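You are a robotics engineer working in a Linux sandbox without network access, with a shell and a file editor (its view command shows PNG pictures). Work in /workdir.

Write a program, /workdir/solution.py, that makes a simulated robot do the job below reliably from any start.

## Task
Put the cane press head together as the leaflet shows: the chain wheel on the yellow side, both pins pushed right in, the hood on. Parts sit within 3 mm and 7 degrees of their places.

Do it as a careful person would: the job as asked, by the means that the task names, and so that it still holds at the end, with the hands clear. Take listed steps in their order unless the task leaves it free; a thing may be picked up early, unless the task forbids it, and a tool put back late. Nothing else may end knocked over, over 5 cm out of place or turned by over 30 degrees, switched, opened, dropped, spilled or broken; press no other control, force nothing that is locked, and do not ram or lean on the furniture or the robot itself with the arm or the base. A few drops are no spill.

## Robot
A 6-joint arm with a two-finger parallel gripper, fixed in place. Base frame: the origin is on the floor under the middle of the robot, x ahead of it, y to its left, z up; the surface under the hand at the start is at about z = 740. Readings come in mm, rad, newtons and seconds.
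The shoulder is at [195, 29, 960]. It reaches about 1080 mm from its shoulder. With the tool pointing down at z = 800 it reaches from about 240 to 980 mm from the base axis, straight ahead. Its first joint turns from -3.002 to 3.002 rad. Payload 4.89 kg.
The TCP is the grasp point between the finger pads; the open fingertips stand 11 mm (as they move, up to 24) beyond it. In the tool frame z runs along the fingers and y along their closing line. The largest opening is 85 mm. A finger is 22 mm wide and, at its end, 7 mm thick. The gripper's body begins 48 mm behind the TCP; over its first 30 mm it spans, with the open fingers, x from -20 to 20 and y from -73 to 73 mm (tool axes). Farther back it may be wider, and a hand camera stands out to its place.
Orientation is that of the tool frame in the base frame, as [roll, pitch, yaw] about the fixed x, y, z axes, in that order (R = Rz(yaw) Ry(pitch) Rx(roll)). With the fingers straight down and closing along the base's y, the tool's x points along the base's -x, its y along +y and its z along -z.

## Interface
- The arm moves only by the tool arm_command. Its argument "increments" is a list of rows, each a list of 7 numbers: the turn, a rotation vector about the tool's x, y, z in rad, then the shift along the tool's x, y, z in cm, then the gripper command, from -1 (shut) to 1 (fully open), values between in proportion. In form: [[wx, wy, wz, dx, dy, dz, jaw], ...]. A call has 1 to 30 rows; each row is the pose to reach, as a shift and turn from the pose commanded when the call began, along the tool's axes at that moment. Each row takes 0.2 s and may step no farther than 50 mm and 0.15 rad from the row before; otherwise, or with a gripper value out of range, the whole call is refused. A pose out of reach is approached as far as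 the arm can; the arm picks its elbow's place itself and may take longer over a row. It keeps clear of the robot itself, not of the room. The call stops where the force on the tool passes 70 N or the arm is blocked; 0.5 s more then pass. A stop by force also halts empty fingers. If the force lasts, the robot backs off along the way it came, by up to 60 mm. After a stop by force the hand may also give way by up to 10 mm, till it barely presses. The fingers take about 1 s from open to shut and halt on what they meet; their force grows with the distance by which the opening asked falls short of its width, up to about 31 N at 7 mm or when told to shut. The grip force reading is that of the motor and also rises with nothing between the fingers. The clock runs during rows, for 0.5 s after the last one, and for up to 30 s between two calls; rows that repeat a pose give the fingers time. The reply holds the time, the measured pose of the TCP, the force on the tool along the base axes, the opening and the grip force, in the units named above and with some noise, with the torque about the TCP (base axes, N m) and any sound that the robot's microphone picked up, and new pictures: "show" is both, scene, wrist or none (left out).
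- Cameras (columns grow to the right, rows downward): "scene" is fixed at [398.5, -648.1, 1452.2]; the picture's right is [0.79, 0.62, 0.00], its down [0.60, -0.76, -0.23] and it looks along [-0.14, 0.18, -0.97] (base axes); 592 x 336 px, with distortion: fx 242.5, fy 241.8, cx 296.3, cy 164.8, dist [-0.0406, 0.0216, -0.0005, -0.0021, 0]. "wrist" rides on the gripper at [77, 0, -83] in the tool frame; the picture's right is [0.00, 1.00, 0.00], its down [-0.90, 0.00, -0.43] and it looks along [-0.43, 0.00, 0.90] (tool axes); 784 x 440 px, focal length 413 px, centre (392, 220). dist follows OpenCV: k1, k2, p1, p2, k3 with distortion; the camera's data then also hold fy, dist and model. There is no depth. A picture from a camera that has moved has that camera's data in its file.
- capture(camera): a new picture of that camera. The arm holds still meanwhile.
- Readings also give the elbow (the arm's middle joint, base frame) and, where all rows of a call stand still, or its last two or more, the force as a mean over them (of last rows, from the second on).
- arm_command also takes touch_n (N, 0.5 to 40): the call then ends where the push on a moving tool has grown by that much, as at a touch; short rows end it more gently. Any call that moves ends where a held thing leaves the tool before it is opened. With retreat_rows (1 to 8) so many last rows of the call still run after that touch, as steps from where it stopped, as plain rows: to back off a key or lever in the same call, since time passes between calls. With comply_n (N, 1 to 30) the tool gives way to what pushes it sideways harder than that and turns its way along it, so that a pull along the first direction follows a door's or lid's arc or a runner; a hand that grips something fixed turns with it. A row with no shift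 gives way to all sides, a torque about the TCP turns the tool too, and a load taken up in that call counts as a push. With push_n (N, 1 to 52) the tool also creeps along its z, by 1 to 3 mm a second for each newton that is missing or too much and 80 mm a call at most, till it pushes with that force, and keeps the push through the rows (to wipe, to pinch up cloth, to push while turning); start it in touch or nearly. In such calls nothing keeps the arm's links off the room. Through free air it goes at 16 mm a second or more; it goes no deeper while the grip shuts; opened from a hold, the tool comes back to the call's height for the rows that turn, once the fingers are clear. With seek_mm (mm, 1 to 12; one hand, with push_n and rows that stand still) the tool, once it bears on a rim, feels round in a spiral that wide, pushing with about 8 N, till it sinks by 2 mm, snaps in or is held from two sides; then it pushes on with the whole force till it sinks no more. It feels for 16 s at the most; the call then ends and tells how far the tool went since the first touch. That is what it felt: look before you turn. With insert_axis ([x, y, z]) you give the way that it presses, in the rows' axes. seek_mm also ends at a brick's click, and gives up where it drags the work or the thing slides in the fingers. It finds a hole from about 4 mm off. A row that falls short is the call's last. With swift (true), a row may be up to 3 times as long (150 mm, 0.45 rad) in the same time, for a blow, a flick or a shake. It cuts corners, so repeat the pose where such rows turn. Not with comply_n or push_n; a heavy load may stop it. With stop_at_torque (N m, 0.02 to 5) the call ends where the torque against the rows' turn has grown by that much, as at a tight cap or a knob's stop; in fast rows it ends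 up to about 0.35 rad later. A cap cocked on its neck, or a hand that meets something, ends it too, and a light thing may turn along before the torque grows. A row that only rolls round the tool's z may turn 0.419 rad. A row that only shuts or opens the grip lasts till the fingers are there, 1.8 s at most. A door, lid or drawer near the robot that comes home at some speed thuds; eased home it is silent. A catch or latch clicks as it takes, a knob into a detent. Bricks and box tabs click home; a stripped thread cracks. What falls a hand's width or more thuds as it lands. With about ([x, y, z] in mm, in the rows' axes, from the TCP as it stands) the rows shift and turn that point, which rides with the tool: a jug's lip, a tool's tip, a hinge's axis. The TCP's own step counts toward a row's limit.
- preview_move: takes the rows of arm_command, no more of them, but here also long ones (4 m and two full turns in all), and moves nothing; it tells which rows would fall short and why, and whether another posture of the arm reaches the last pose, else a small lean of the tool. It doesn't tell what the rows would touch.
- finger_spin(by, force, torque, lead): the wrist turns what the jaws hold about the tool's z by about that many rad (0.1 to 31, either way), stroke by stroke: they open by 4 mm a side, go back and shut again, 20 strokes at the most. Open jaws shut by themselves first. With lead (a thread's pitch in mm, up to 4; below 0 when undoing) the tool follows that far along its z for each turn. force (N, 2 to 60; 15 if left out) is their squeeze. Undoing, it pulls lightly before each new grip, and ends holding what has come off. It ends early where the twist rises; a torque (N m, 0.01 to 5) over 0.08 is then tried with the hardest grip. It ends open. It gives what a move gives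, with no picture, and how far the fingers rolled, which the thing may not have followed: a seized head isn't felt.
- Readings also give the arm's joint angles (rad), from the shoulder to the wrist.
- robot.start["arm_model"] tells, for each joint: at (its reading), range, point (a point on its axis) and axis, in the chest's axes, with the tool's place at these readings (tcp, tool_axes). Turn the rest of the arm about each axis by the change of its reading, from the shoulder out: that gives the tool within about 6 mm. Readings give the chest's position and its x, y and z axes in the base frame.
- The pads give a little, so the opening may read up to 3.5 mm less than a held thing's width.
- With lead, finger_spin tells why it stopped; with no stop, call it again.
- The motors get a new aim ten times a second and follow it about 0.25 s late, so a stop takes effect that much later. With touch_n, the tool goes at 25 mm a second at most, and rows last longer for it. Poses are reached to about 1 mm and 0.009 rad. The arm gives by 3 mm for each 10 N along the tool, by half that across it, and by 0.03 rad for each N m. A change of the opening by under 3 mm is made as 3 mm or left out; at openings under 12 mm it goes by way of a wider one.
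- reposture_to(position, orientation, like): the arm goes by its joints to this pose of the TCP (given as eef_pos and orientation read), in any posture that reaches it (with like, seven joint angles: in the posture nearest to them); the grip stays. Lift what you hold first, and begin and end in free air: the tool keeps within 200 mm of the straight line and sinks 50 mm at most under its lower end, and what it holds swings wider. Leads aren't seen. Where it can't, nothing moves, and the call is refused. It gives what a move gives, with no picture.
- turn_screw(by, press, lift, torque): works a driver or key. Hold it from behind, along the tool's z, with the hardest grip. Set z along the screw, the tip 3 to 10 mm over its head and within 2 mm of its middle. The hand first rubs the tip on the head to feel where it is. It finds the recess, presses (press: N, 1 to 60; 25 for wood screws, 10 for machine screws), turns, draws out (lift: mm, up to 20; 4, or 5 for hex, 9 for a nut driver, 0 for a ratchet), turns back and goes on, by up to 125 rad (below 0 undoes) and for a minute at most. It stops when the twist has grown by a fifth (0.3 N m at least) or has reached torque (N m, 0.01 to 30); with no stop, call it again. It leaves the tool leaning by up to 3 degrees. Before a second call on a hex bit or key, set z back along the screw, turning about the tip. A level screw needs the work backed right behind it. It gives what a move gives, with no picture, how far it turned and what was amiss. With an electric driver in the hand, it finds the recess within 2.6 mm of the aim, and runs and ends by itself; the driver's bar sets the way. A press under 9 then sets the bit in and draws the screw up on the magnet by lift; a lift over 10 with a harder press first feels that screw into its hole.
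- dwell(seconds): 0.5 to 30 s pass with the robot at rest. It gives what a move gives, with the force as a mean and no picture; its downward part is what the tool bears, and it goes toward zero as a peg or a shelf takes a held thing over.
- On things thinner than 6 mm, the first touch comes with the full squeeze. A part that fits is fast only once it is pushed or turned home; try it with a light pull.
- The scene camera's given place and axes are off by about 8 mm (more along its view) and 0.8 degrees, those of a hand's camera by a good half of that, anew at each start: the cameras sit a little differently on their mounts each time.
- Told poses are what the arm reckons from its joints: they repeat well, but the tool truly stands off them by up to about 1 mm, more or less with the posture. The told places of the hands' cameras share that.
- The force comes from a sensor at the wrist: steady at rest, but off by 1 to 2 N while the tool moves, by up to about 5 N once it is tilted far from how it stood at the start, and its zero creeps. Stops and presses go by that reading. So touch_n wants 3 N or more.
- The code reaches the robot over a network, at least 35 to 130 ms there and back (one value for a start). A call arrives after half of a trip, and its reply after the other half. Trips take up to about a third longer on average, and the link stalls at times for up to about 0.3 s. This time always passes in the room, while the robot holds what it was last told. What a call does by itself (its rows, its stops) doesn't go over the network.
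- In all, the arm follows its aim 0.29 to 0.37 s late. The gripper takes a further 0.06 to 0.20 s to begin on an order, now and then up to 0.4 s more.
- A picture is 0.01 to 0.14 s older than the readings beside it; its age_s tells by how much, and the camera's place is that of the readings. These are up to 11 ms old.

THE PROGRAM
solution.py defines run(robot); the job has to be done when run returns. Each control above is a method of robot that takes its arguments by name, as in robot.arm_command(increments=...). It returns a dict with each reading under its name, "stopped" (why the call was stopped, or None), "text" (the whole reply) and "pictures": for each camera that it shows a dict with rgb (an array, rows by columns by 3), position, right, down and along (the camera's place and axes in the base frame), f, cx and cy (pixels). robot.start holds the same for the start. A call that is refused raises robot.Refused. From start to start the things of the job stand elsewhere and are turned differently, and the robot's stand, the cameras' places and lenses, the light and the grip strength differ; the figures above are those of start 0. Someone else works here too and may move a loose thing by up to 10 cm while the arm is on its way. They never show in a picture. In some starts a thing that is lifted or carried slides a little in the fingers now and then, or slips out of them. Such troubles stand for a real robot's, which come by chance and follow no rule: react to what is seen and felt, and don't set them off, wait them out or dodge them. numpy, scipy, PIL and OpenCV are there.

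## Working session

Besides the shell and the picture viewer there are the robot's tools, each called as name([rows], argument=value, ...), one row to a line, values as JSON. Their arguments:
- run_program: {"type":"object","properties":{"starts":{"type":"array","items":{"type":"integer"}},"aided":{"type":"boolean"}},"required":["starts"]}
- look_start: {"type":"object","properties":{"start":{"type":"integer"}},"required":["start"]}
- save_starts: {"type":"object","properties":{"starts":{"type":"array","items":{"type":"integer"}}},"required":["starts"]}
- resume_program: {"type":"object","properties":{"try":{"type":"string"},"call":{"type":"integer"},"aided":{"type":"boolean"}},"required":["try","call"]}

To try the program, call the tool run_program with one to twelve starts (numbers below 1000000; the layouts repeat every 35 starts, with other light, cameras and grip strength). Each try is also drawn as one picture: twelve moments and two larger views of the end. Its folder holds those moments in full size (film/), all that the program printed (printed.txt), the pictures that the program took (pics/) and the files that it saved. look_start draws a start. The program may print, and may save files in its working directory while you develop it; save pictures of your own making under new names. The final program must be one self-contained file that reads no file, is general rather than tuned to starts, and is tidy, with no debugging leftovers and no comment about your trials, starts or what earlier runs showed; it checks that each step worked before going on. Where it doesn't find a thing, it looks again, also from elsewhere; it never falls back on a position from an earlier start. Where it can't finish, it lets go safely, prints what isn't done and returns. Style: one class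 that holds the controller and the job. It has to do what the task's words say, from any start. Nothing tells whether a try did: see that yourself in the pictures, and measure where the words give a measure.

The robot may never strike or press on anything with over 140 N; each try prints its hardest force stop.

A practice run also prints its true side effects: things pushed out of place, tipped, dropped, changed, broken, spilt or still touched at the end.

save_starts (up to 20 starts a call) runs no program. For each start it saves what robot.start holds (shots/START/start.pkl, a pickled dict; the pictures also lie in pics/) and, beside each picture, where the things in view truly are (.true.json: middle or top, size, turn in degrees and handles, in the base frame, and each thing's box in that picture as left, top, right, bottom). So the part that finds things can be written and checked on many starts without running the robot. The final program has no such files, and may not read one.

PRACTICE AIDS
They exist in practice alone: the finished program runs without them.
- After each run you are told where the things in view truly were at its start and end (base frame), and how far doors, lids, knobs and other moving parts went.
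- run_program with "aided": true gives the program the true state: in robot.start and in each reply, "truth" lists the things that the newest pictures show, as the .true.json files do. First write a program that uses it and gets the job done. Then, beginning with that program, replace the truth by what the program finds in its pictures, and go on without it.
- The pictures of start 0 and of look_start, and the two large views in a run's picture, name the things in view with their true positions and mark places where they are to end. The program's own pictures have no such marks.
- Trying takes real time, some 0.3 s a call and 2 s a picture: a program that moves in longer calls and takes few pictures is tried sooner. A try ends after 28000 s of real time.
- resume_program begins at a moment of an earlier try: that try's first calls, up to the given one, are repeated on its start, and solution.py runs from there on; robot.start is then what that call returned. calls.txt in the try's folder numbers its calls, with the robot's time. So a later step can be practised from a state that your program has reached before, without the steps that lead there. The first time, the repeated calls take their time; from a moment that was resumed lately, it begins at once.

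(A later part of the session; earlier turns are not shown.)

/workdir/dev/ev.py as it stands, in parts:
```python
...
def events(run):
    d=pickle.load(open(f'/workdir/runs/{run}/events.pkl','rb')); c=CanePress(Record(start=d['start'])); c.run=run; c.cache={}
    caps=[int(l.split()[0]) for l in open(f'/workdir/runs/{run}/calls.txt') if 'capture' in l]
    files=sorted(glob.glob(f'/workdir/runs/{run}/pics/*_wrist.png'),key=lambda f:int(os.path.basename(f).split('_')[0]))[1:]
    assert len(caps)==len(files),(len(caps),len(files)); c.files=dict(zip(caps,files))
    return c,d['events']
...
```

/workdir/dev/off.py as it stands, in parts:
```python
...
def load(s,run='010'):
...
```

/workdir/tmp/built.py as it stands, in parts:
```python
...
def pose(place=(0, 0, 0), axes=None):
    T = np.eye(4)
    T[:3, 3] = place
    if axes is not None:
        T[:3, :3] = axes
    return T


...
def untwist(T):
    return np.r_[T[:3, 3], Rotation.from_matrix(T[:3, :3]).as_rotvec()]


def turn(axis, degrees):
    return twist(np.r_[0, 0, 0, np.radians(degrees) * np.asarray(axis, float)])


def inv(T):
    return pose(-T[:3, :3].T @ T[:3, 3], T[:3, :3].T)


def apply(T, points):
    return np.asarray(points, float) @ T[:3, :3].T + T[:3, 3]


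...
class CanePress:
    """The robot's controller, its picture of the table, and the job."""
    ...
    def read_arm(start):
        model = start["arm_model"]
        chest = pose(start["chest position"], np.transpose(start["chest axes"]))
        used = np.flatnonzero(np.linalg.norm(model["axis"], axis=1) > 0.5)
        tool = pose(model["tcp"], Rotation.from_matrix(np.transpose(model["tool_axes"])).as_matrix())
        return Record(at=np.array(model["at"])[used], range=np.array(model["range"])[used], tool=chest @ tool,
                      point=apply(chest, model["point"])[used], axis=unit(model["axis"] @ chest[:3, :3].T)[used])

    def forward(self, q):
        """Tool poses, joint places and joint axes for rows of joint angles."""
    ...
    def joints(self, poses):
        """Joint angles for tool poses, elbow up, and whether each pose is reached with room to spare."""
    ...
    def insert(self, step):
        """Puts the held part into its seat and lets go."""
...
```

```bash
cd /workdir; cat dev/trace.py; cat dev/ev.py; cat dev/off.py; cat dev/sum.py; cat tmp/p2.py; ls runs | wc -l; ls shots | tr '\n' ' '
```

```text
# ======================================================================= development trace (not shipped)
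import pickle as _pk, time as _tm
_L = open('trace.txt', 'w'); _T = open('stops.txt', 'w'); _KEYS = {'stopped', 'text', 'time', 'eef_pos', 'orientation', 'force', 'ft_torque', 'opening', 'finger_force', 'joint angles', 'elbow', 'chest position', 'chest axes', 'pictures', 'truth'}; _EV = []; _S = Record(calls=0, depth=0, truth=None, quiet=0)
def _f(v, n=1): return '[' + ' '.join('%.*f' % (n, x) for x in np.ravel(v)) + ']'
def _tw(T): return _f(untwist(T) / DEGREES)
def _log(c, *a): print('%d %.0fs' % (_S.calls, c.reply['time']), ' ' * _S.depth, *a, file=_L, flush=True)
_NAMES = {'cane press frame': 'frame', 'juice pan': 'pan', 'locking pin': 'pin', 'roller hood': 'hood', 'cane press head leaflet': 'leaflet', 'cane bearing board': 'board', 'cane roller board': 'board'}
def _err(kind, T):
    L = [t for t in _S.truth or [] if _NAMES.get(t['name'], t['name']) == kind.name]
    if not L: return ''
    m = apply(T, (kind.body.low + kind.body.high) / 2); t = min(L, key=lambda t: np.linalg.norm(m - t['centre']))
    return 'err' + _f(_S.c.frame.pose[:3, :3].T @ (m - t['centre']) if _S.c.frame else m - t['centre'], 0) + ' tilt%s' % t['tilt']
def _snap(c, tag, views, **k):
    _EV.append(dict(tag=tag, call=_S.calls, views=[(v.n, v.fingers) for v in views], mount_error=c.mount_error, tint=c.table_tint, table_z=c.table_z, edge=c.table_edge,
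                    things=[(t.kind.name if t.kind.name != 'stand' else 'stand%d' % (t.kind is c.kinds['pin'].stand), t.pose, bool(t.step), t is c.held) for t in c.things], truth=_S.truth, tool=c.measured(), **k))
class _Robot:
    def __init__(s, r): s.r = r; s.start = r.start; s.Refused = r.Refused
    def __getattr__(s, name):
        def call(**k):
            out = getattr(s.r, name)(**k); _S.calls += 1
            if out.get('truth') and out.get('pictures'): _S.truth = out['truth']
            if out.get('stopped'): print(_S.calls, '      STOP', out['stopped'][:60], _f(out['force']), 'open', out['opening'], file=_L, flush=True); print(_S.calls, out['text'], file=_T, flush=True)
            extra = {k: out[k] for k in set(out) - _KEYS if not k.startswith(('joints allow', 'taken', 'mean force', 'stopped in'))}
            if extra: print(_S.calls, '      EXTRA', extra, file=_L, flush=True)
            return out
        return call
def _wrap(name, before=None, after=None, quiet=False):
    old = getattr(CanePress, name)
    def new(c, *a, **k):
        if before and not _S.quiet: before(c, *a, **k)
        _S.depth += 1; _S.quiet += quiet
        try: r = old(c, *a, **k)
        except RuntimeError as e:
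            if not getattr(e, 'seen', 0): _log(c, 'RAISE', e); e.seen = 1
            raise
        finally: _S.depth -= 1; _S.quiet -= quiet
        if after and not _S.quiet: after(c, r, *a, **k)
        return r
    setattr(CanePress, name, new)
_mv = CanePress.make_view
def _make_view(c, p):
    _S.c = c; v = _mv(c, p); v.n = _S.calls; return v
CanePress.make_view = _make_view
def _res(f): return '%s sup %.2f len %d' % (f.kind.name, f.support, f.length) + (' match 0 merit %.2f' % f.merit if hasattr(f, 'merit') else '') + ' ' + _err(f.kind, f.pose)
def _at(c, T): return _f(apply(inv(c.frame.pose), T[:3, 3]), 0) + ' up' + _f(T[2, :3], 2) if c.frame else ''
def _fit(c, r, kind, T, views, *a, **k):
    if _S.where == 'measure_grip' and _EV[-1]['where'] == 'measure_grip' and _EV[-1]['call'] == _S.calls: return
    _log(c, 'fit', _res(r), 'moved', _tw(inv(T) @ r.pose)); _snap(c, 'fit', views, kind=kind.name, start=T, pose=r.pose, support=r.support, where=_S.where)
_wrap('fit', after=_fit)
def _ident(c, r, kind, sheets, place, *a, **k):
    _log(c, 'identify', r and _res(r) + _at(c, r.pose)); _snap(c, 'identify', [s[0] for s in sheets], kind=kind.name, start=pose(place), pose=r and r.pose, where=_S.where)
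_wrap('identify', after=_ident, quiet=True)
_wrap('shake', after=lambda c, r, b, *a: _log(c, 'shake %.2f -> %.2f' % (b.support, r.support), _tw(inv(b.pose) @ r.pose)), quiet=True)
def _loc(c, r, kind, views, *a, **k):
    _log(c, 'locate', kind.name, ' | '.join('%.2f %s' % (f.merit, _at(c, f.pose)) for f in r)); _snap(c, 'locate', views, kind=kind.name, poses=[f.pose for f in r], where=_S.where)
_wrap('locate', after=_loc, quiet=True)
_S.where = ''
def _where(n):
    def b(c, *a, **k): _S.where = n; _log(c, n, *[x.name for x in a if hasattr(x, 'way')], 'cpu %d' % _tm.process_time() if n in ('do', 'survey') else '')
    return b
for _n in 'survey find_frame calibrate inspect pick measure_grip track_frame put_down insert view_seat do back_off reseat check withdraw'.split():
    if hasattr(CanePress, _n): _wrap(_n, before=_where(_n))
_wrap('plan_direct', after=lambda c, r, t, s, p: _log(c, 'direct', r and 'cost %.1f lean %d/%d short %d open %d w %d' % (r.cost, lean(r.pick.tool), lean(r.seat @ r.pick.grip.pose), r.short, r.pick.opening, r.pick.grip.width)))
_wrap('plan_rest', after=lambda c, r, t, p: _log(c, 'rest', r and 'cost %.1f lean %d/%d' % (r.pick.cost, lean(r.pick.tool), lean(r.rest @ r.pick.grip.pose)) + _at(c, r.rest)))
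_wrap('creep', after=lambda c, r, T, *a, **k: _log(c, 'creep', r, 'left', _f(c.frame.pose[:3, :3].T @ (c.measured() - T)[:3, 3]), 'F', _f(c.frame.pose[:3, :3].T @ np.array(c.reply['force']))))
_wrap('set_fingers', after=lambda c, r, o: _log(c, 'fingers %.0f -> %.1f' % (o, c.reply['opening']), 'F', _f(np.array(c.reply['force']))))
_wrap('let_go', before=lambda c: _log(c, 'let go F', _f(c.frame.pose[:3, :3].T @ np.array(c.reply['force'])), 'at', _f(apply(inv(c.frame.pose), c.held.pose[:3, 3]))))
_wrap('view_seat', after=lambda c, r, s: _log(c, 'seat', r is not None and _tw(inv(c.frame.pose @ s.part.seat) @ r)))
_wrap('measure_grip', after=lambda c, r, v: _log(c, 'in hand', _tw(c.held.in_hand @ c.held.grip.pose), 'by origin', _f((c.held.in_hand - inv(c.held.grip.pose))[:3, 3]), _err(c.held.kind, c.held.pose)))
_run = run
def run(robot):
    try: _run(_Robot(robot))
    finally:
        print('cpu %d calls %d' % (_tm.process_time(), _S.calls)); _pk.dump(dict(start=robot.start, events=_EV), open('events.pkl', 'wb'))
# replays logged events offline
from off import *
import json,glob
def events(run):
    d=pickle.load(open(f'/workdir/runs/{run}/events.pkl','rb')); c=CanePress(Record(start=d['start'])); c.run=run; c.cache={}
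    caps=[int(l.split()[0]) for l in open(f'/workdir/runs/{run}/calls.txt') if 'capture' in l]
    files=sorted(glob.glob(f'/workdir/runs/{run}/pics/*_wrist.png'),key=lambda f:int(os.path.basename(f).split('_')[0]))[1:]
    assert len(caps)==len(files),(len(caps),len(files)); c.files=dict(zip(caps,files))
    return c,d['events']
def view_of(c,n,fingers):
    key=(n,fingers,tuple(c.table_tint))
    if key not in c.cache:
        p=json.load(open(c.files[n][:-3]+'json')); p['rgb']=cv2.imread(c.files[n])[...,::-1]
        v=c.make_view(p); v.fingers=fingers; v.n=n; c.cache[key]=v
    return c.cache[key]
def restore(c,e):
    c.mount_error,c.table_tint,c.table_z,c.table_edge=e['mount_error'],e['tint'],e['table_z'],e['edge']; c.held=None; c.things=[]
    for n,T,seated,held in e['things']:
        K=c.kinds['pin'].stand if n=='stand1' else c.kinds['drive roller'].stand if n=='stand0' else c.kinds[n]
        t=Record(kind=K,pose=T,step=seated or None); c.things.append(t)
        if held: c.held=t; t.in_hand=inv(e['tool'])@T
        if n=='frame': c.frame=t
    return [view_of(c,*v) for v in e['views']]
def at(E,call,kind=None,k=0): return [e for e in E if e['call']==call and (kind is None or e['kind']==kind)][k]
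def res(c,e,key='pose'): return Record(kind=c.kinds[e['kind']],pose=e[key])
# offline helpers
import pickle,sys,time,os
import numpy as np,cv2
src=''.join(open('/workdir/src/'+f).read() for f in sorted(os.listdir('/workdir/src')) if f.endswith('.py'))
open(f'/workdir/tmp/b{os.getpid()}','w').write(src); os.replace(f'/workdir/tmp/b{os.getpid()}','/workdir/tmp/built.py')
sys.path.insert(0,'/workdir/tmp')
from built import *
import built
NAMES={'cane press frame':'frame','juice pan':'pan','locking pin':'pin','roller hood':'hood','cane press head leaflet':'leaflet','cane bearing board':'board','cane roller board':'board'}
def truths(lists):
    out={}
    for L in lists:
        for t in L:
            n=NAMES.get(t['name'],t['name'])
            if not any(np.linalg.norm(np.subtract(t['centre'],o['centre']))<3 for o in out.get(n,[])): out.setdefault(n,[]).append(t)
    return out
def overlay(c,view,things=None,k=1):
    im=cv2.resize(np.clip(view.rgb[...,::-1],0,255).astype(np.uint8),None,fx=k,fy=k,interpolation=cv2.INTER_CUBIC)
    for t in (things or c.things):
        M=inv(c.camera(view))@t.pose; b=t.kind.body; i=visible_edges(b,inv(M)[:3,3])
        A=apply(M,b.point[i]-b.step[i]*.3);B=apply(M,b.point[i]+b.step[i]*.3); ok=A[:,2]>20
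        for a,b_ in zip(pixels(view,A[ok]),pixels(view,B[ok])):
            if abs(a).max()<3000: cv2.line(im,tuple((((a+.5)*k-.5)*16).astype(int).tolist()),tuple((((b_+.5)*k-.5)*16).astype(int).tolist()),(255,0,255),1,cv2.LINE_AA,4)
    return im
def crop(c,view,t,size=200,things=None,half=None,plain=False):
    uv=c.project(view,apply(t.pose,t.kind.body.corners)); m=(uv.min(0)+uv.max(0))/2; h=half or np.ptp(uv,axis=0).max()*.65
    k=size/2/h
    v=Record(**vars(view)); A=np.array([[k,0,size/2-k*m[0]],[0,k,size/2-k*m[1]]])
    v.rgb=255*(np.clip(cv2.warpAffine(view.rgb,A,(size,size),flags=cv2.INTER_CUBIC),0,255)/255)**.75; v.f=view.f*k; v.centre=view.centre*k+A[:,2]
    if plain: return v.rgb[...,::-1].astype(np.uint8).copy()
    return overlay(c,v,things or [t])
def grid(ims,cols,path):
    ims=list(ims)
    while len(ims)%cols: ims.append(ims[0]*0)
    cv2.imwrite(path,np.vstack([np.hstack(ims[i:i+cols]) for i in range(0,len(ims),cols)]))
def label(im,s):
    cv2.putText(im,str(s),(3,14),0,.45,(0,0,0),3); cv2.putText(im,str(s),(3,14),0,.45,(0,255,255),1); return im
def load(s,run='010'):
    d=pickle.load(open(f'/workdir/runs/{run}_start{s}/log.pkl','rb'))
    c=CanePress(Record(start=d['start'])); TR=truths([e['truth'] for e in d['log']])
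    l=np.log(cv2.GaussianBlur(d['log'][3]['pic']['rgb'].astype(np.float32),(0,0),1)+4)
    u=l[...,0]-l[...,1]; v=l[...,2]-l[...,1]; m=(v-u>0.2)&(v>-0.05)&(l[...,1]>4.2); c.table_tint=(np.median(u[m]),np.median(v[m]))
    V=[c.make_view(e['pic']) for e in d['log']]
    K=c.kinds['frame']; tr=TR['frame'][0]
    f=c.locate(K,V[1:4],np.array(tr["centre"]),100)[0]
    f=c.fit(K,f.pose,V[1:4],(12,8,6,4,3,2,2,1.5,1.5),(30,30,10,.01,.01,10),calibrate=True)
    f=c.fit(K,f.pose,V[1:],(3,2,2,1.5,1.5),(30,30,10,.01,.01,10),calibrate=True)
    c.frame=f; c.things=[f]; c.table_z=f.pose[2,3]
    return c,V,TR
def err(f,TR):
    L=TR.get(f.kind.name)
    if not L: return 'no truth'
    P=apply(f.pose,f.kind.body.corners); m=apply(f.pose,(f.kind.body.low+f.kind.body.high)/2)
    t=min(L,key=lambda t:np.linalg.norm(m-t['centre']))
    up=np.abs(f.pose[2,:3]).argmax()
    return '%s up=%s%s %.0f° (true tilt %s)'%(np.round(m-t['centre']).astype(int),'+-'[int(f.pose[2,up]<0)],'xyz'[up],np.degrees(np.arccos(min(1,abs(f.pose[2,up])))),t['tilt'])
def loadref(s):
    c,V,TR=load(s); c.things=[Record(kind=c.kinds[n],pose=T@shift(-34.5*(n=='pin')),true=t) for n,T,t in pickle.load(open(f'/workdir/tmp/ref{s}.pkl','rb'))]; c.frame=c.things[0]
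    return c,V,TR
def seen(c,v,t,m=25):
    uv=c.project(v,t.pose[:3,3]); return ((uv>m)&(uv<np.array([784,440])-m)).all() and not (uv[1]>270 and abs(uv[0]-392)>110)
def referr(f,ref):
    L=[t for t in ref if t.kind.name==f.kind.name]
    if not L: return 999,999,None
    t=min(L,key=lambda t:gap(t.pose,f.pose)[0])
    if f.kind.name in('pin','drive roller','plain roller'):
        d=f.pose[:3,0]@t.pose[:3,0]; a=np.degrees(np.arccos(min(1,abs(d) if f.kind.name[:2]=='pl' else d)))
    else: a=min(gap(t.pose@S,f.pose)[1] for S in f.kind.symmetry)
    return gap(t.pose,f.pose)[0],a,t
# one compact report a run: anomalies in the trace, and true final offsets
import sys,re; sys.path.insert(0,'/workdir/dev')
from final import *
np.set_printoptions(linewidth=200,precision=1,suppress=True)
for p in sys.argv[1:]:
  for f in sorted(glob.glob(f'/workdir/runs/{p}/trace.txt'),key=os.path.getmtime):
    run=f.split('/')[-2]; out=[]; part=''; creeps=0
    for l in open(f):
        w=l.split(); t=' '.join(w[2:]); n=[float(x) for x in re.findall(r'-?\d+\.?\d*',t)]
        def say(s): out.append(f'{w[0]} {part[:6]}: {s}')
        if t.startswith('do '): part=t[3:]
        if t.startswith('RAISE'): say(t[6:].replace('the ','').replace(' out of fingers',''))
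        elif t.startswith('insert'): creeps=0
        elif t.startswith('in hand'):
            creeps+=1
            if creeps>1: say('RETRY')
            if max(map(abs,n[6:9]))>2.2 or abs(n[4])>3: say('hand %s tilt %.0f %s'%(n[6:9],n[4],t[t.find('err'):]))
        elif t.startswith('seat [') and (np.linalg.norm(n[:3])>1.5 or np.linalg.norm(n[3:])>3): say(t)
        elif t.startswith('seat False'): say('empty seat')
        elif t.startswith('reseat'): say('reseat')
        elif t.startswith('rest'): say(t[:26])
        elif t.startswith('direct') and n and (n[0]-n[3]/25>4 or n[3]>56): say(t[:42])
        elif t.startswith('identify') and (not n or n[3]<0.36): say('id '+(' '.join(w[3:4]+w[-12:-3]) if n else 'None'))
        elif w[1]=='STOP' and 'force on the tool changed' not in l and 'left the tool' not in l: say(l.strip()[:110])
    try: A=finals(pickle.load(open(f[:-9]+"events.pkl","rb"))["events"]); d=np.linalg.norm(A,axis=1)
    except Exception: d=np.zeros(0)
    print(run,'true off',d); print('   '+' | '.join(out)[:1500])
import sys,re; sys.path.insert(0,'/workdir/dev')
from ev import *
np.set_printoptions(precision=0,suppress=True,linewidth=200)
c,E=events('019_start114'); e=at(E,127); restore(c,e); F=inv(c.frame.pose)
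txt=open('runs/019_start114/stops.txt').read(); txt=txt[txt.index('132 '):]
q=np.array(eval(re.search(r'joint angles: (\[.*\])',txt)[1])); q=np.delete(q,2)
T,P,A=c.forward(q[None]); print(apply(F,P[0]),apply(F,T[0,:3,3]),lean(T[0]))
print(apply(F,np.insert(c.table_edge,2,740,axis=1))[:,:2].T)
e=[x for x in E if x['kind']=='board'][0]; V=restore(c,e)
# top-down mosaic in frame axes
xs=np.arange(-1000,1100,2.); ys=np.arange(700,-900,-2.); G=apply(c.frame.pose,np.dstack([*np.meshgrid(xs,ys),np.zeros((len(ys),len(xs)))]))
out=np.zeros(G.shape,np.float32); best=np.full(G.shape[:2],1e9)
for v in V:
    L=apply(inv(c.camera(v)),G); uv=c.project(v,G); ok=(L[...,2]>50)&(uv>0).all(2)&(uv<[783,439]).all(2)&~((uv[...,1]>310)&(abs(uv[...,0]-392)>130)); d=np.linalg.norm(L,axis=2); ok&=d<best
    out[ok]=sample(v.rgb,uv)[ok]; best[ok]=d[ok]
im=out[...,::-1].astype(np.uint8).copy(); px=lambda p:(int((p[0]+1000)/2),int((700-p[1])/2))
W=apply(F,P[0])
for a,b in zip(W,list(W[1:])+[apply(F,T[0,:3,3])]): cv2.line(im,px(a),px(b),(0,0,255),3)
cv2.polylines(im,[np.array([px(p) for p in apply(F,np.insert(c.table_edge,2,740,axis=1))])],True,(255,0,255),1)
s=cv2.resize(cv2.imread('runs/019_start114/pics/000_scene.png'),None,fx=1.3,fy=1.3); s=np.vstack([s,np.zeros((im.shape[0]-s.shape[0],s.shape[1],3),np.uint8)])
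cv2.imwrite('tmp/o.png',np.hstack([im,s]))
79
0 1 10 103 11 12 13 14 15 16 17 18 19 2 20 21 22 23 24 25 26 27 28 29 3 30 31 32 33 34 35 36 37 38 39 4 42 43 46 47 48 5 51 52 54 55 57 58 6 61 62 63 66 7 70 71 72 73 74 77 78 79 8 81 82 83 86 87 89 9 90 92 93 97 98 
```

```bash
cd /workdir; export OMP_NUM_THREADS=1 OPENBLAS_NUM_THREADS=1; python3 dev/sum.py '019*' 2>&1 | cut -c1-260 | head -80; ls runs/019_start108; cat runs/019_start108/printed.txt; tail -5 runs/019_start108/calls.txt; tail -5 runs/019_start108/trace.txt
```

```text
019_start108 true off []
   
019_start115 true off []
   
019_start110 true off []
   
019_start116 true off []
   
019_start111 true off []
   
019_start107 true off [1.1 0.8 0.3 1.  0.8 0.3 1.1 1.1 1.3 0.9 1.1 0. ]
   168 plain : seat [0.6 1.0 -0.2 3.0 0.8 0.0] | 274 hood c: seat [-1.0 -0.2 -1.8 0.3 -0.5 0.4]
019_start113 true off [0.4 0.2 0.2 0.9 1.2 1.2 0.5 0.9 1.2 0.8 1.1 1. ]
   274 hood c: seat [-1.3 -1.3 -1.8 0.4 -0.3 -0.4] | 274 hood c: reseat
019_start106 true off [1.1 1.4 0.9 1.3 0.1 1.4 1.1 0.1 1.1 0.9 1.1 0. ]
   38 pan cp: hand [0.4, 0.9, -2.9] tilt 1 err[-1 0 1] tilt3 | 51 bronze: direct cost 9.0 lean 30/30 short 59 open 4 | 51 bronze: rest cost 1.2 lean 0/0[-50 | 194 cap be: hand [-0.1, -0.9, 2.3] tilt 0 err[-0 1 -0] tilt1
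019_start105 true off [1.1 0.6 0.6 0.8 0.4 0.6 0.5 1.1 0.6 1.2 1.2 1. ]
   78 bronze: hand [0.5, 0.9, 3.2] tilt -4 err[-1 1 1] tilt4 | 159 plain : hand [2.3, -0.2, 0.3] tilt 1 err[-0 0 2] tilt90 | 199 cap be: hand [0.1, 1.2, 2.4] tilt 1 err[-1 2 -1] tilt1
019_start109 true off [1.5 0.5 1.  0.6 0.5 1.  1.1 0.5 0.5 0.9 0.9 1. ]
   32 pan cp: pan has been moved | 68 pan cp: hand [0.6, 1.1, 5.5] tilt 2 err[1 1 -1] tilt4 | 108 bronze: bronze bearing slipped | 186 nylon : hand [-1.4, -0.1, 5.9] tilt -5 err[1 1 0] tilt5 | 198 nylon : rest cost 2.6 lean 30/60[- | 352 hood c: hood has shift
019_start112 true off [1.1 0.9 0.4 0.7 0.9 1.3 0.5 1.2 0.7 0.9 1.  1.4]
   39 pan cp: hand [-3.2, -0.2, 2.1] tilt 2 err[1 0 -0] tilt2 | 102 drive : hand [-0.5, -0.3, 4.9] tilt 4 err[1 1 -1] tilt94 | 182 cap be: cap bearing slipped | 210 cap be: rest cost 2.2 lean 0/0[-34 | 217 cap be: cap bearing slipped | 245 cap be: rest cost 2.
019_start114 true off [1.1 0.7 0.7 0.9 0.8 0.6 0.5 0.8 1.6 1.2 1.2 1.4]
   111 nylon : rest cost 3.3 lean 7/7[500 | 125 nylon : rest cost 2.6 lean 29/60[5 | 132 nylon : 132       STOP stopped in row 24: the arm was blocked (forearm on something [3.8 -0.6 4.8] open 34.0 | 132 nylon : arm was stopped on its way | 172 nylon : hand [1
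calls.txt
film
film.png
pics
printed.txt
solution.py
stops.txt
trace.txt
22 37.3 s capture
23 39.6 s arm_command
24 39.7 s capture
25 41.8 s arm_command
26 41.9 s capture
26 42s   locate drive roller 0.49 [303 -26 38] up[-0.01 0.21 0.98]
26 42s   locate plain roller 0.56 [304 62 38] up[0.00 -0.21 0.98]
26 42s   locate pan 0.65 [-432 -75 16] up[0.03 0.16 0.99]
26 42s   locate pin 0.47 [-171 -129 29] up[-0.01 0.12 0.99] | 0.45 [-231 -132 29] up[-0.02 -0.08 1.00]
26 42s   locate nylon bearing 0.71 [-67 -119 20] up[-0.00 0.01 1.00] | 0.71 [-124 56 18] up[-0.98 -0.16 0.14]
```

```bash
cd /workdir; for s in 108 115 110 116 111 107 113; do echo "== $s"; ls -l --time-style=full-iso runs/019_start$s | awk '{print $5,$7,$9}' | tr '\n' ';'; echo; ls -l --time-style=full-iso runs/019_start$s/pics 2>/dev/null| awk '{print $7,$9}' | sort | sed -n '2,3p;$p' | tr '\n' ';'; echo; tail -2 runs/019_start$s/trace.txt | cut -c1-150; done; free -m; uptime; df -h /workdir | tail -1
```

```text
== 108
  ;507 00:00:00.000000000 calls.txt;4096 17:16:18.263530800 film;1389030 00:00:00.000000000 film.png;4096 17:12:19.662050680 pics;0 17:10:50.426618045 printed.txt;87511 17:10:50.129839146 solution.py;0 17:10:51.343545482 stops.txt;1692 17:12:53.795539983 trace.txt;
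00:00:00.000000000 000_scene.json;00:00:00.000000000 000_scene.png;00:00:00.000000000 031_wrist.png;
26 42s   locate pin 0.47 [-171 -129 29] up[-0.01 0.12 0.99] | 0.45 [-231 -132 29] up[-0.02 -0.08 1.00]
26 42s   locate nylon bearing 0.71 [-67 -119 20] up[-0.00 0.01 1.00] | 0.71 [-124 56 18] up[-0.98 -0.16 0.14]
== 115
  ;4096 17:12:53.192861689 pics;0 17:11:20.151544188 printed.txt;87511 17:11:19.783795349 solution.py;0 17:11:20.591544168 stops.txt;1675 17:17:08.143528560 trace.txt;
00:00:00.000000000 000_scene.json;00:00:00.000000000 000_scene.png;00:00:00.000000000 032_wrist.png;
26 44s   locate pin 0.48 [-181 -148 29] up[-0.01 -0.06 1.00] | 0.45 [-241 -143 29] up[-0.02 -0.30 0.95]
26 44s   locate nylon bearing 0.70 [-40 -116 20] up[-0.00 -0.00 1.00] | 0.59 [-213 8 31] up[-0.01 -0.00 -1.00]
== 110
  ;4096 17:12:52.804365828 pics;0 17:11:20.976183522 printed.txt;87511 17:11:20.625212788 solution.py;0 17:11:21.427544131 stops.txt;1688 17:17:12.595528360 trace.txt;
00:00:00.000000000 000_scene.json;00:00:00.000000000 000_scene.png;00:00:00.000000000 032_wrist.png;
26 41s   locate pin 0.40 [-154 -177 29] up[-0.02 0.26 0.97] | 0.37 [-213 -184 28] up[-0.02 -0.08 1.00]
26 41s   locate nylon bearing 0.69 [-41 -132 21] up[0.00 0.00 -1.00] | 0.61 [-343 -230 31] up[0.01 -0.01 1.00]
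== 116
  ;4096 17:12:50.308402998 pics;0 17:11:21.783544115 printed.txt;87511 17:11:21.460365358 solution.py;0 17:11:22.947544063 stops.txt;1680 17:17:12.811528351 trace.txt;
00:00:00.000000000 000_scene.json;00:00:00.000000000 000_scene.png;00:00:00.000000000 031_wrist.png;
26 42s   locate pin 0.48 [-182 -123 28] up[-0.01 -0.02 1.00] | 0.45 [-242 -132 27] up[-0.00 0.28 0.96]
26 42s   locate nylon bearing 0.67 [-459 110 20] up[0.01 0.01 1.00] | 0.64 [-318 180 20] up[0.00 -0.01 1.00]
== 111
  ;4096 17:12:56.684019280 pics;0 17:11:21.735544117 printed.txt;87511 17:11:21.394196413 solution.py;0 17:11:22.959544062 stops.txt;1693 17:17:20.299528014 trace.txt;
00:00:00.000000000 000_scene.json;00:00:00.000000000 000_scene.png;00:00:00.000000000 031_wrist.png;
26 43s   locate pin 0.49 [-148 -181 29] up[-0.02 0.04 1.00] | 0.47 [-207 -191 29] up[-0.02 0.05 1.00]
26 43s   locate nylon bearing 0.71 [-85 -147 20] up[-0.00 0.00 -1.00] | 0.68 [-84 -248 21] up[-0.00 -0.00 1.00]
== 107
  ;6110 00:00:00.000000000 calls.txt;1881833 17:45:06.315453195 events.pkl;4096 17:45:37.639451789 film;1750734 00:00:00.000000000 film.png;12288 17:45:03.967295945 pics;47 17:45:06.303453196 printed.txt;87511 17:10:50.040518318 solution.py;1734 17:44:50.035453927 stops.txt;23215 17:45:04.379453282 trace.txt;
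00:00:00.000000000 000_scene.json;00:00:00.000000000 000_scene.png;00:00:00.000000000 311_wrist.png;
274 617s    seat [-1.0 -0.2 -1.8 0.3 -0.5 0.4]
274 617s  withdraw 
== 113
  ;6395 00:00:00.000000000 calls.txt;1889224 17:46:29.039449480 events.pkl;4096 17:47:21.031447145 film;1607949 00:00:00.000000000 film.png;12288 17:46:26.325103389 pics;47 17:46:29.015449481 printed.txt;87511 17:11:49.465003506 solution.py;3470 17:43:49.283456655 stops.txt;24231 17:46:26.831449580 trace.txt;
00:00:00.000000000 000_scene.json;00:00:00.000000000 000_scene.png;00:00:00.000000000 324_wrist.png;
286 649s    seat [0.3 0.2 -1.2 0.8 0.1 0.1]
286 649s  withdraw 
               total        used        free      shared  buff/cache   available
Mem:            3984         358        3504          13         355        3626
Swap:              0           0           0
 18:07:24 up 10:25,  0 users,  load average: 0.03, 0.06, 0.80
/dev/vda        252G  6.4G   75G   8% /
```

```bash
cd /workdir; export OMP_NUM_THREADS=1 OPENBLAS_NUM_THREADS=1; ls shots/1 shots/1/pics; python3 - <<'E'
import cv2,numpy as np,glob
ims=[]
for s in range(0,12):
    f=glob.glob(f'shots/{s}/pics/*scene.png')[0]; im=cv2.imread(f); cv2.putText(im,str(s),(5,25),0,.8,(0,0,255),2); ims.append(im)
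cv2.imwrite('tmp/o.png',np.vstack([np.hstack(ims[i:i+3]) for i in range(0,12,3)]))
E
```

```text
shots/1:
pics
start.pkl

shots/1/pics:
000_scene.json
000_scene.png
000_scene.true.json
000_wrist.json
000_wrist.png
000_wrist.true.json
```

View /workdir/tmp/o.png

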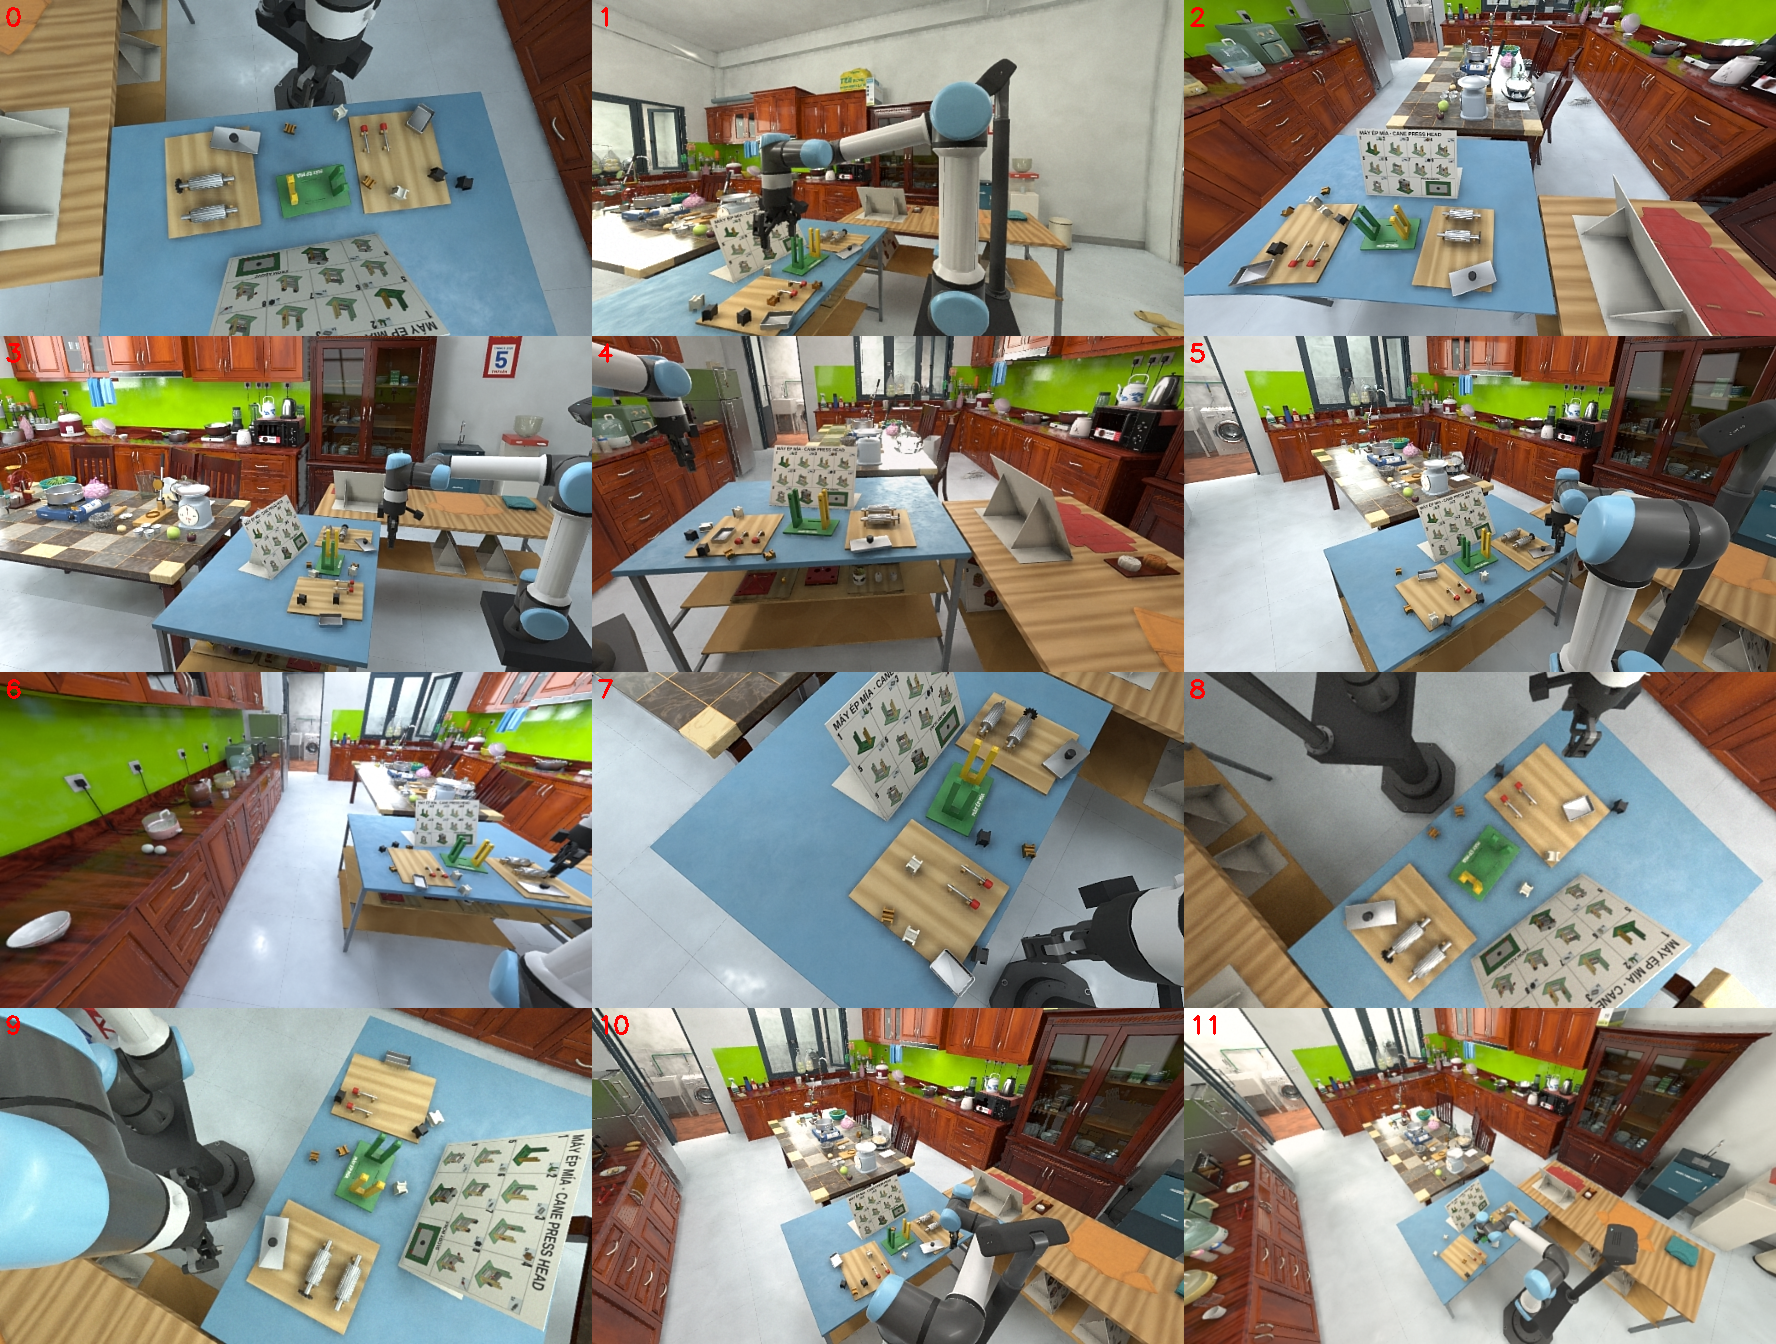

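```bash
cd /workdir; export OMP_NUM_THREADS=1 OPENBLAS_NUM_THREADS=1; cat > tmp/q1.py <<'E'
import sys; sys.path.insert(0,'/workdir/dev')
from ev import *
np.set_printoptions(precision=0,suppress=True,linewidth=200)
c=None
for f in sorted(glob.glob('/workdir/runs/01[3-9]*/events.pkl')):
    d=pickle.load(open(f,'rb')); E=d['events']
    if c is None: c=CanePress(Record(start=d['start']))
    c.arm=c.read_arm(d['start'])
    E2=[e for e in E if e['edge'] is not None]
    if not E2: continue
    F=[t[1] for t in E2[0]['things'] if t[0]=='frame'][0]
    (cx,cy),(w,h),a=cv2.minAreaRect(E2[0]['edge']); R=pose((cx,cy,F[2,3]))@turn(Z,a)
    R=max([R@turn(Z,k*90) for k in range(4)],key=lambda R:R[:3,0]@F[:3,0])
    ed=apply(inv(R),np.insert(E2[0]['edge'],2,740,axis=1)); lo,hi=ed.min(0),ed.max(0)
    T=np.array([e['tool'] for e in E]); q,_=c.joints(T); _,P,A=c.forward(q)
    B=apply(inv(R),np.linspace(P[:,2:5],P[:,3:6],8).transpose(1,0,2,3).reshape(len(T),-1,3))
    low=B[...,2]<400
    xm=np.where(low,B[...,0],-999); k=np.unravel_index(xm.argmax(),xm.shape); xn=np.where(low,B[...,0],999); j=np.unravel_index(xn.argmin(),xn.shape)
    print(f.split('/')[-2],'size',(hi-lo)[:2],'yaw %3.0f'%np.degrees(untwist(inv(R)@F)[5]),'frame',apply(inv(R),F[:3,3])[:2],'shoulder',apply(inv(R),c.arm.point[0])[:2],'| +end %4.0f z%3.0f %s'%(xm[k]-hi[0],B[k][2],E[k[0]]['where'][:7]),'| -end %4.0f z%3.0f %s'%(lo[0]-xn[j],B[j][2],E[j[0]]['where'][:7]))
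E
python3 tmp/q1.py
```

```text
013_start10 size [1194.  817.] yaw   0 frame [   8. -177.] shoulder [-363. -867.] | +end -321 z341 inspect | -end -122 z312 pick
013_start11 size [1192.  816.] yaw  -0 frame [  -0. -180.] shoulder [ -71. -801.] | +end -283 z335 pick | -end -139 z241 pick
013_start12 size [1191.  829.] yaw   7 frame [  16. -154.] shoulder [ -79. -974.] | +end -260 z315 pick | -end -142 z235 pick
013_start13 size [1194.  829.] yaw   5 frame [  17. -174.] shoulder [-111. -922.] | +end  -79 z264 inspect | -end  -79 z344 pick
013_start2 size [1192.  816.] yaw   5 frame [  16. -196.] shoulder [-119. -851.] | +end -243 z329 inspect | -end  -75 z216 pick
013_start3 size [1192.  820.] yaw  -0 frame [   0. -182.] shoulder [-369. -953.] | +end -302 z214 pick | -end -114 z313 pick
013_start5 size [1194.  817.] yaw  -5 frame [  -8. -157.] shoulder [-163. -967.] | +end -268 z338 pick | -end -176 z225 pick
013_start7 size [1194.  817.] yaw   7 frame [  -8. -165.] shoulder [-227. -917.] | +end -302 z292 pick | -end -193 z225 pick
014_start14 size [1192.  816.] yaw   2 frame [ -16. -188.] shoulder [-220. -951.] | +end -296 z294 pick | -end  -85 z323 pick
014_start15 size [1192.  816.] yaw -17 frame [   8. -160.] shoulder [-318. -951.] | +end -279 z329 inspect | -end  -82 z338 pick
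015_start16 size [1195.  818.] yaw -17 frame [   3. -195.] shoulder [-125. -866.] | +end -268 z329 inspect | -end  -85 z216 pick
015_start17 size [1192.  820.] yaw   3 frame [  20. -206.] shoulder [-170. -804.] | +end -278 z336 pick | -end -186 z252 pick
015_start18 size [1194.  817.] yaw  11 frame [  11. -151.] shoulder [-113. -917.] | +end -277 z336 pick | -end -136 z221 pick
015_start20 size [1192.  820.] yaw  -2 frame [  16. -202.] shoulder [  79. -949.] | +end  -80 z316 pick | -end -166 z205 pick
015_start21 size [1188.  816.] yaw  -5 frame [  10. -156.] shoulder [-317. -951.] | +end -302 z229 pick | -end  -35 z123 pick
015_start22 size [1194.  822.] yaw -11 frame [   8. -195.] shoulder [-218. -853.] | +end -276 z336 pick | -end -164 z324 pick
015_start23 size [1194.  815.] yaw  -0 frame [   0. -178.] shoulder [-212. -916.] | +end -264 z336 pick | -end -255 z351 pick
015_start24 size [1194.  832.] yaw  14 frame [  -3. -150.] shoulder [  87. -926.] | +end -115 z361 inspect | -end -162 z242 pick
015_start25 size [1194.  829.] yaw   5 frame [  -8. -151.] shoulder [  22. -973.] | +end -261 z336 pick | -end -113 z215 pick
016_start0 size [1191.  817.] yaw   5 frame [  -1. -143.] shoulder [-162. -768.] | +end -285 z336 pick | -end -149 z235 pick
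016_start19 size [1188.  816.] yaw  -7 frame [  10. -200.] shoulder [-219. -900.] | +end -267 z328 inspect | -end -183 z225 pick
016_start26 size [1192.  816.] yaw  -0 frame [   0. -180.] shoulder [ -70. -800.] | +end -288 z337 pick | -end -139 z221 pick
016_start27 size [1191.  812.] yaw   1 frame [  -1. -199.] shoulder [-313. -914.] | +end -309 z321 pick | -end -152 z335 pick
016_start28 size [1196.  824.] yaw  -5 frame [  12. -173.] shoulder [-183. -867.] | +end -291 z336 pick | -end  -88 z234 pick
016_start29 size [1196.  812.] yaw  -9 frame [  -8. -209.] shoulder [-126. -913.] | +end -279 z336 pick | -end -133 z219 pick
016_start30 size [1192.  816.] yaw  -4 frame [  -8. -148.] shoulder [-319. -850.] | +end -271 z328 inspect | -end   52 z260 pick
016_start31 size [1194.  815.] yaw   5 frame [   8. -150.] shoulder [-112. -918.] | +end -252 z336 pick | -end -144 z221 pick
016_start32 size [1192.  824.] yaw  -5 frame [ -16. -216.] shoulder [ -219. -1002.] | +end -266 z330 inspect | -end -166 z241 pick
016_start33 size [1192.  812.] yaw   5 frame [  -8. -166.] shoulder [-369. -901.] | +end -307 z224 pick | -end -153 z341 pick
016_start34 size [1194.  752.] yaw  14 frame [  -6. -175.] shoulder [ -13. -883.] | +end -254 z336 pick | -end  -92 z220 pick
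016_start4 size [1191.  817.] yaw -11 frame [   7. -185.] shoulder [-327. -817.] | +end -306 z340 inspect | -end  -36 z304 pick
017_start1 size [1192.  825.] yaw  -3 frame [  -7. -193.] shoulder [-223. -903.] | +end -543 z362 track_f | -end  -82 z221 pick
017_start6 size [1191.  826.] yaw -10 frame [   1. -161.] shoulder [-263. -971.] | +end -535 z366 track_f | -end  -59 z220 pick
017_start8 size [1194.  820.] yaw  10 frame [  -3. -206.] shoulder [-110. -816.] | +end -267 z336 pick | -end -145 z242 pick
017_start9 size [1194.  820.] yaw   0 frame [  -0. -181.] shoulder [ 139. -869.] | +end  -32 z352 inspect | -end -122 z218 pick
018_start1 size [1192.  824.] yaw  -3 frame [  -8. -196.] shoulder [-220. -907.] | +end -544 z360 track_f | -end  -80 z221 pick
018_start35 size [1194.  817.] yaw   5 frame [  -3. -143.] shoulder [-163. -769.] | +end -525 z347 inspect | -end -229 z225 pick
018_start37 size [1192.  812.] yaw   5 frame [  16. -194.] shoulder [-118. -847.] | +end -516 z339 track_f | -end  -71 z216 pick
018_start6 size [1191.  823.] yaw -10 frame [   1. -160.] shoulder [-263. -969.] | +end -535 z365 track_f | -end  -59 z220 pick
019_start105 size [1191.  820.] yaw   5 frame [  -1. -144.] shoulder [-161. -769.] | +end -284 z337 pick | -end -150 z236 pick
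019_start106 size [1193.  828.] yaw  -3 frame [  -8. -196.] shoulder [-223. -905.] | +end -300 z318 pick | -end  -82 z222 pick
019_start107 size [1192.  812.] yaw   5 frame [  16. -194.] shoulder [-118. -847.] | +end -244 z330 inspect | -end  -75 z216 pick
019_start109 size [1194.  820.] yaw -11 frame [   6. -187.] shoulder [-329. -821.] | +end -306 z340 inspect | -end -148 z335 pick
019_start112 size [1191.  815.] yaw   7 frame [ -10. -164.] shoulder [-229. -917.] | +end -301 z293 pick | -end -191 z226 pick
019_start113 size [1194.  820.] yaw  10 frame [  -3. -206.] shoulder [-110. -815.] | +end -246 z330 inspect | -end -169 z235 pick
019_start114 size [1194.  806.] yaw  -0 frame [  -0. -174.] shoulder [ 138. -861.] | +end  -62 z357 inspect | -end -122 z218 pick
```

```bash
cd /workdir; export OMP_NUM_THREADS=1 OPENBLAS_NUM_THREADS=1; cat dev/ed.py; grep -n "masks\|\.rgb" src/*.py | cut -c1-200; grep -n -B14 -A25 "shifted" runs/019_start109/trace.txt | cut -c1-190; grep -n -B8 -A12 "shifted" runs/019_start114/trace.txt | cut -c1-190
```

```text
def sub(f,a,b,n=1):
    import glob
    f=glob.glob('/workdir/src/'+f+'_*.py')[0] if len(f)==1 else f
    s=open(f).read(); assert n is None or s.count(a)==n,(f,a,s.count(a)); open(f,'w').write(s.replace(a,b))
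src/a_geometry.py:3:Everything is measured with the hand camera: colour masks propose where a part lies, and the edges of
src/c_pictures.py:29:    mask = np.zeros(view.rgb.shape[:2], np.uint8)
src/c_pictures.py:45:def colour_masks(rgb, table_tint):
src/c_pictures.py:59:    masks = dict(
src/c_pictures.py:70:    return {colour: cv2.medianBlur(mask.astype(np.float32), 5) for colour, mask in masks.items()}
src/e_vision.py:11:        view.rgb, view.smooth = rgb, cv2.GaussianBlur(rgb, (0, 0), 0.7)
src/e_vision.py:12:        view.masks, view.fingers = colour_masks(rgb, self.table_tint), round(self.width())
src/e_vision.py:26:        image, to_camera = view.masks[colour].copy(), inv(self.camera(view))
src/e_vision.py:117:        shown = (points[:, 2] > 20) & ((uv > reach + 2) & (uv < np.array(view.rgb.shape[1::-1]) - reach - 3)).all(1)
src/g_stock.py:19:            green = view.masks["green"]
src/g_stock.py:32:            view.masks = colour_masks(view.rgb, self.table_tint)
428-347 819s     fit frame sup 0.65 len 1582 err[0 2 1] tilt0 moved [0.1 -0.1 -0.1 -0.0 0.0 -0.1]
429-347 819s     measure_grip 
430-347 819s      fit hood sup 0.36 len 1818 err[-0 1 1] tilt0 moved [-0.2 0.4 0.8 0.2 -0.1 -0.1]
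431-347 819s      shake 0.36 -> 0.45 [-0.1 0.7 0.9 0.2 0.1 -0.1]
432-347 819s      shake 0.37 -> 0.37 [0.0 0.0 0.0 0.0 0.0 0.0]
433-347 819s    in hand [1.0 -0.3 -1.7 -0.1 0.5 0.2] by origin [1.2 -0.3 -1.7] err[-0 1 2] tilt0
434-349       STOP stopped in row 11: the force on the tool changed by as much  [1.4 1.0 0.8] open 25.6
435-349 824s    creep False left [0.4 0.5 12.2] F [-0.0 1.7 0.8]
436-352 827s    track_frame 
437-352 827s     fit frame sup 0.56 len 1558 err[0 2 1] tilt0 moved [-0.3 0.4 0.0 -0.0 0.0 0.5]
438-352 827s     measure_grip 
439-352 827s      fit hood sup 0.39 len 1873 err[-0 0 2] tilt0 moved [0.3 0.5 0.2 1.4 -0.0 0.1]
440-352 827s      shake 0.39 -> 0.39 [0.0 0.0 0.0 0.0 0.0 0.0]
441-352 827s      shake 0.35 -> 0.35 [0.0 0.0 0.0 0.0 0.0 0.0]
442:352 827s      RAISE the hood has shifted in the fingers
443-352 827s  back_off 
444-352 827s   put_down 
445-354       STOP stopped in row 13: the force on the tool changed by as much  [0.4 0.7 1.5] open 25.6
446-354 836s    creep False left [-0.7 0.1 4.6] F [-0.3 0.7 1.5]
447-354 836s    let go F [-0.3 0.7 1.5] at [259.9 -117.1 29.9]
448-355 838s     fingers 35 -> 34.8 F [-0.1 0.4 0.9]
449-356 839s  survey cpu 167
450-356 839s   find_frame 
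451-364 854s    calibrate 
452-364 854s     fit frame sup 0.70 len 9327 err[0 2 1] tilt0 moved [0.2 -0.4 0.1 0.0 -0.0 -0.3]
453-380 876s   calibrate 
454-380 876s    fit frame sup 0.62 len 18787 err[0 2 1] tilt0 moved [0.0 0.0 -0.1 0.0 0.0 -0.0]
455-380 876s   identify leaflet sup 0.63 len 3835 match 0 merit 0.50 err[-2 3 1] tilt0[-79 282 0] up[0.00 -0.00 1.00]
456-380 876s   identify leaflet sup 0.62 len 3835 match 0 merit 0.50 err[-2 3 1] tilt0[-79 282 0] up[0.00 -0.00 1.00]
457-380 876s   identify leaflet sup 0.61 len 3588 match 0 merit 0.48 err[-2 3 1] tilt0[-79 282 0] up[0.00 -0.00 1.00]
458-380 876s   locate board 0.69 [-268 -75 -1] up[-0.00 0.00 1.00] | 0.46 [276 26 -1] up[0.00 0.00 1.00]
459-380 876s   locate hood 0.61 [261 -114 28] up[-0.00 -0.01 1.00]
460-380 876s  do hood cpu 177
461-380 876s   inspect 
462-384 891s    identify hood sup 0.55 len 2206 match 0 merit 0.52 err[-0 2 -0] tilt0[261 -114 28] up[0.01 0.00 1.00]
463-384 891s    shake 0.55 -> 0.55 [0.0 0.0 0.0 0.0 0.0 0.0]
464-384 891s   direct cost 0.2 lean 0/0 short 0 open 42 w 26
465-384 891s   pick 
466-386 893s    fit hood sup 0.61 len 1746 err[-1 2 -0] tilt0 moved [0.3 -0.4 -0.1 0.1 -0.1 0.1]
467-388 898s    creep True left [0.1 0.1 0.4] F [-0.3 0.7 1.2]
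553-331 824s   insert hood 
554-332       EXTRA {'stops so far': 1, 'hardest press of base, trunk or arm so far': '72 N'}
555-333 828s    track_frame 
556-333 828s     fit frame sup 0.61 len 1577 err[0 -1 0] tilt0 moved [0.6 0.1 -0.1 -0.0 -0.0 -0.0]
557-333 828s     measure_grip 
558-333 828s      fit hood sup 0.39 len 1856 err[0 -0 -0] tilt1 moved [0.2 0.6 -0.1 -1.3 0.2 0.3]
559-333 828s      shake 0.39 -> 0.42 [0.2 0.0 0.1 -0.1 0.0 0.2]
560-333 828s      shake 0.38 -> 0.38 [0.0 0.0 0.0 0.0 0.0 0.0]
561:333 828s      RAISE the hood has shifted in the fingers
562-333 828s  back_off 
563-333 828s   put_down 
564-334       EXTRA {'stops so far': 1, 'hardest press of base, trunk or arm so far': '72 N'}
565-335       STOP stopped in row 11: the force on the tool changed by as much  [-0.4 -0.8 -0.1] open 25.5
566-335       EXTRA {'stops so far': 1, 'hardest press of base, trunk or arm so far': '72 N'}
567-335 838s    creep False left [-0.1 0.0 6.2] F [0.8 0.3 -0.1]
568-335 838s    let go F [0.8 0.3 -0.1] at [303.8 -156.3 28.6]
569-336       EXTRA {'stops so far': 1, 'hardest press of base, trunk or arm so far': '72 N'}
570-336 839s     fingers 35 -> 35.5 F [-0.4 -0.7 0.3]
571-337       EXTRA {'stops so far': 1, 'hardest press of base, trunk or arm so far': '72 N'}
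572-337 841s  survey cpu 137
573-337 841s   find_frame 
```

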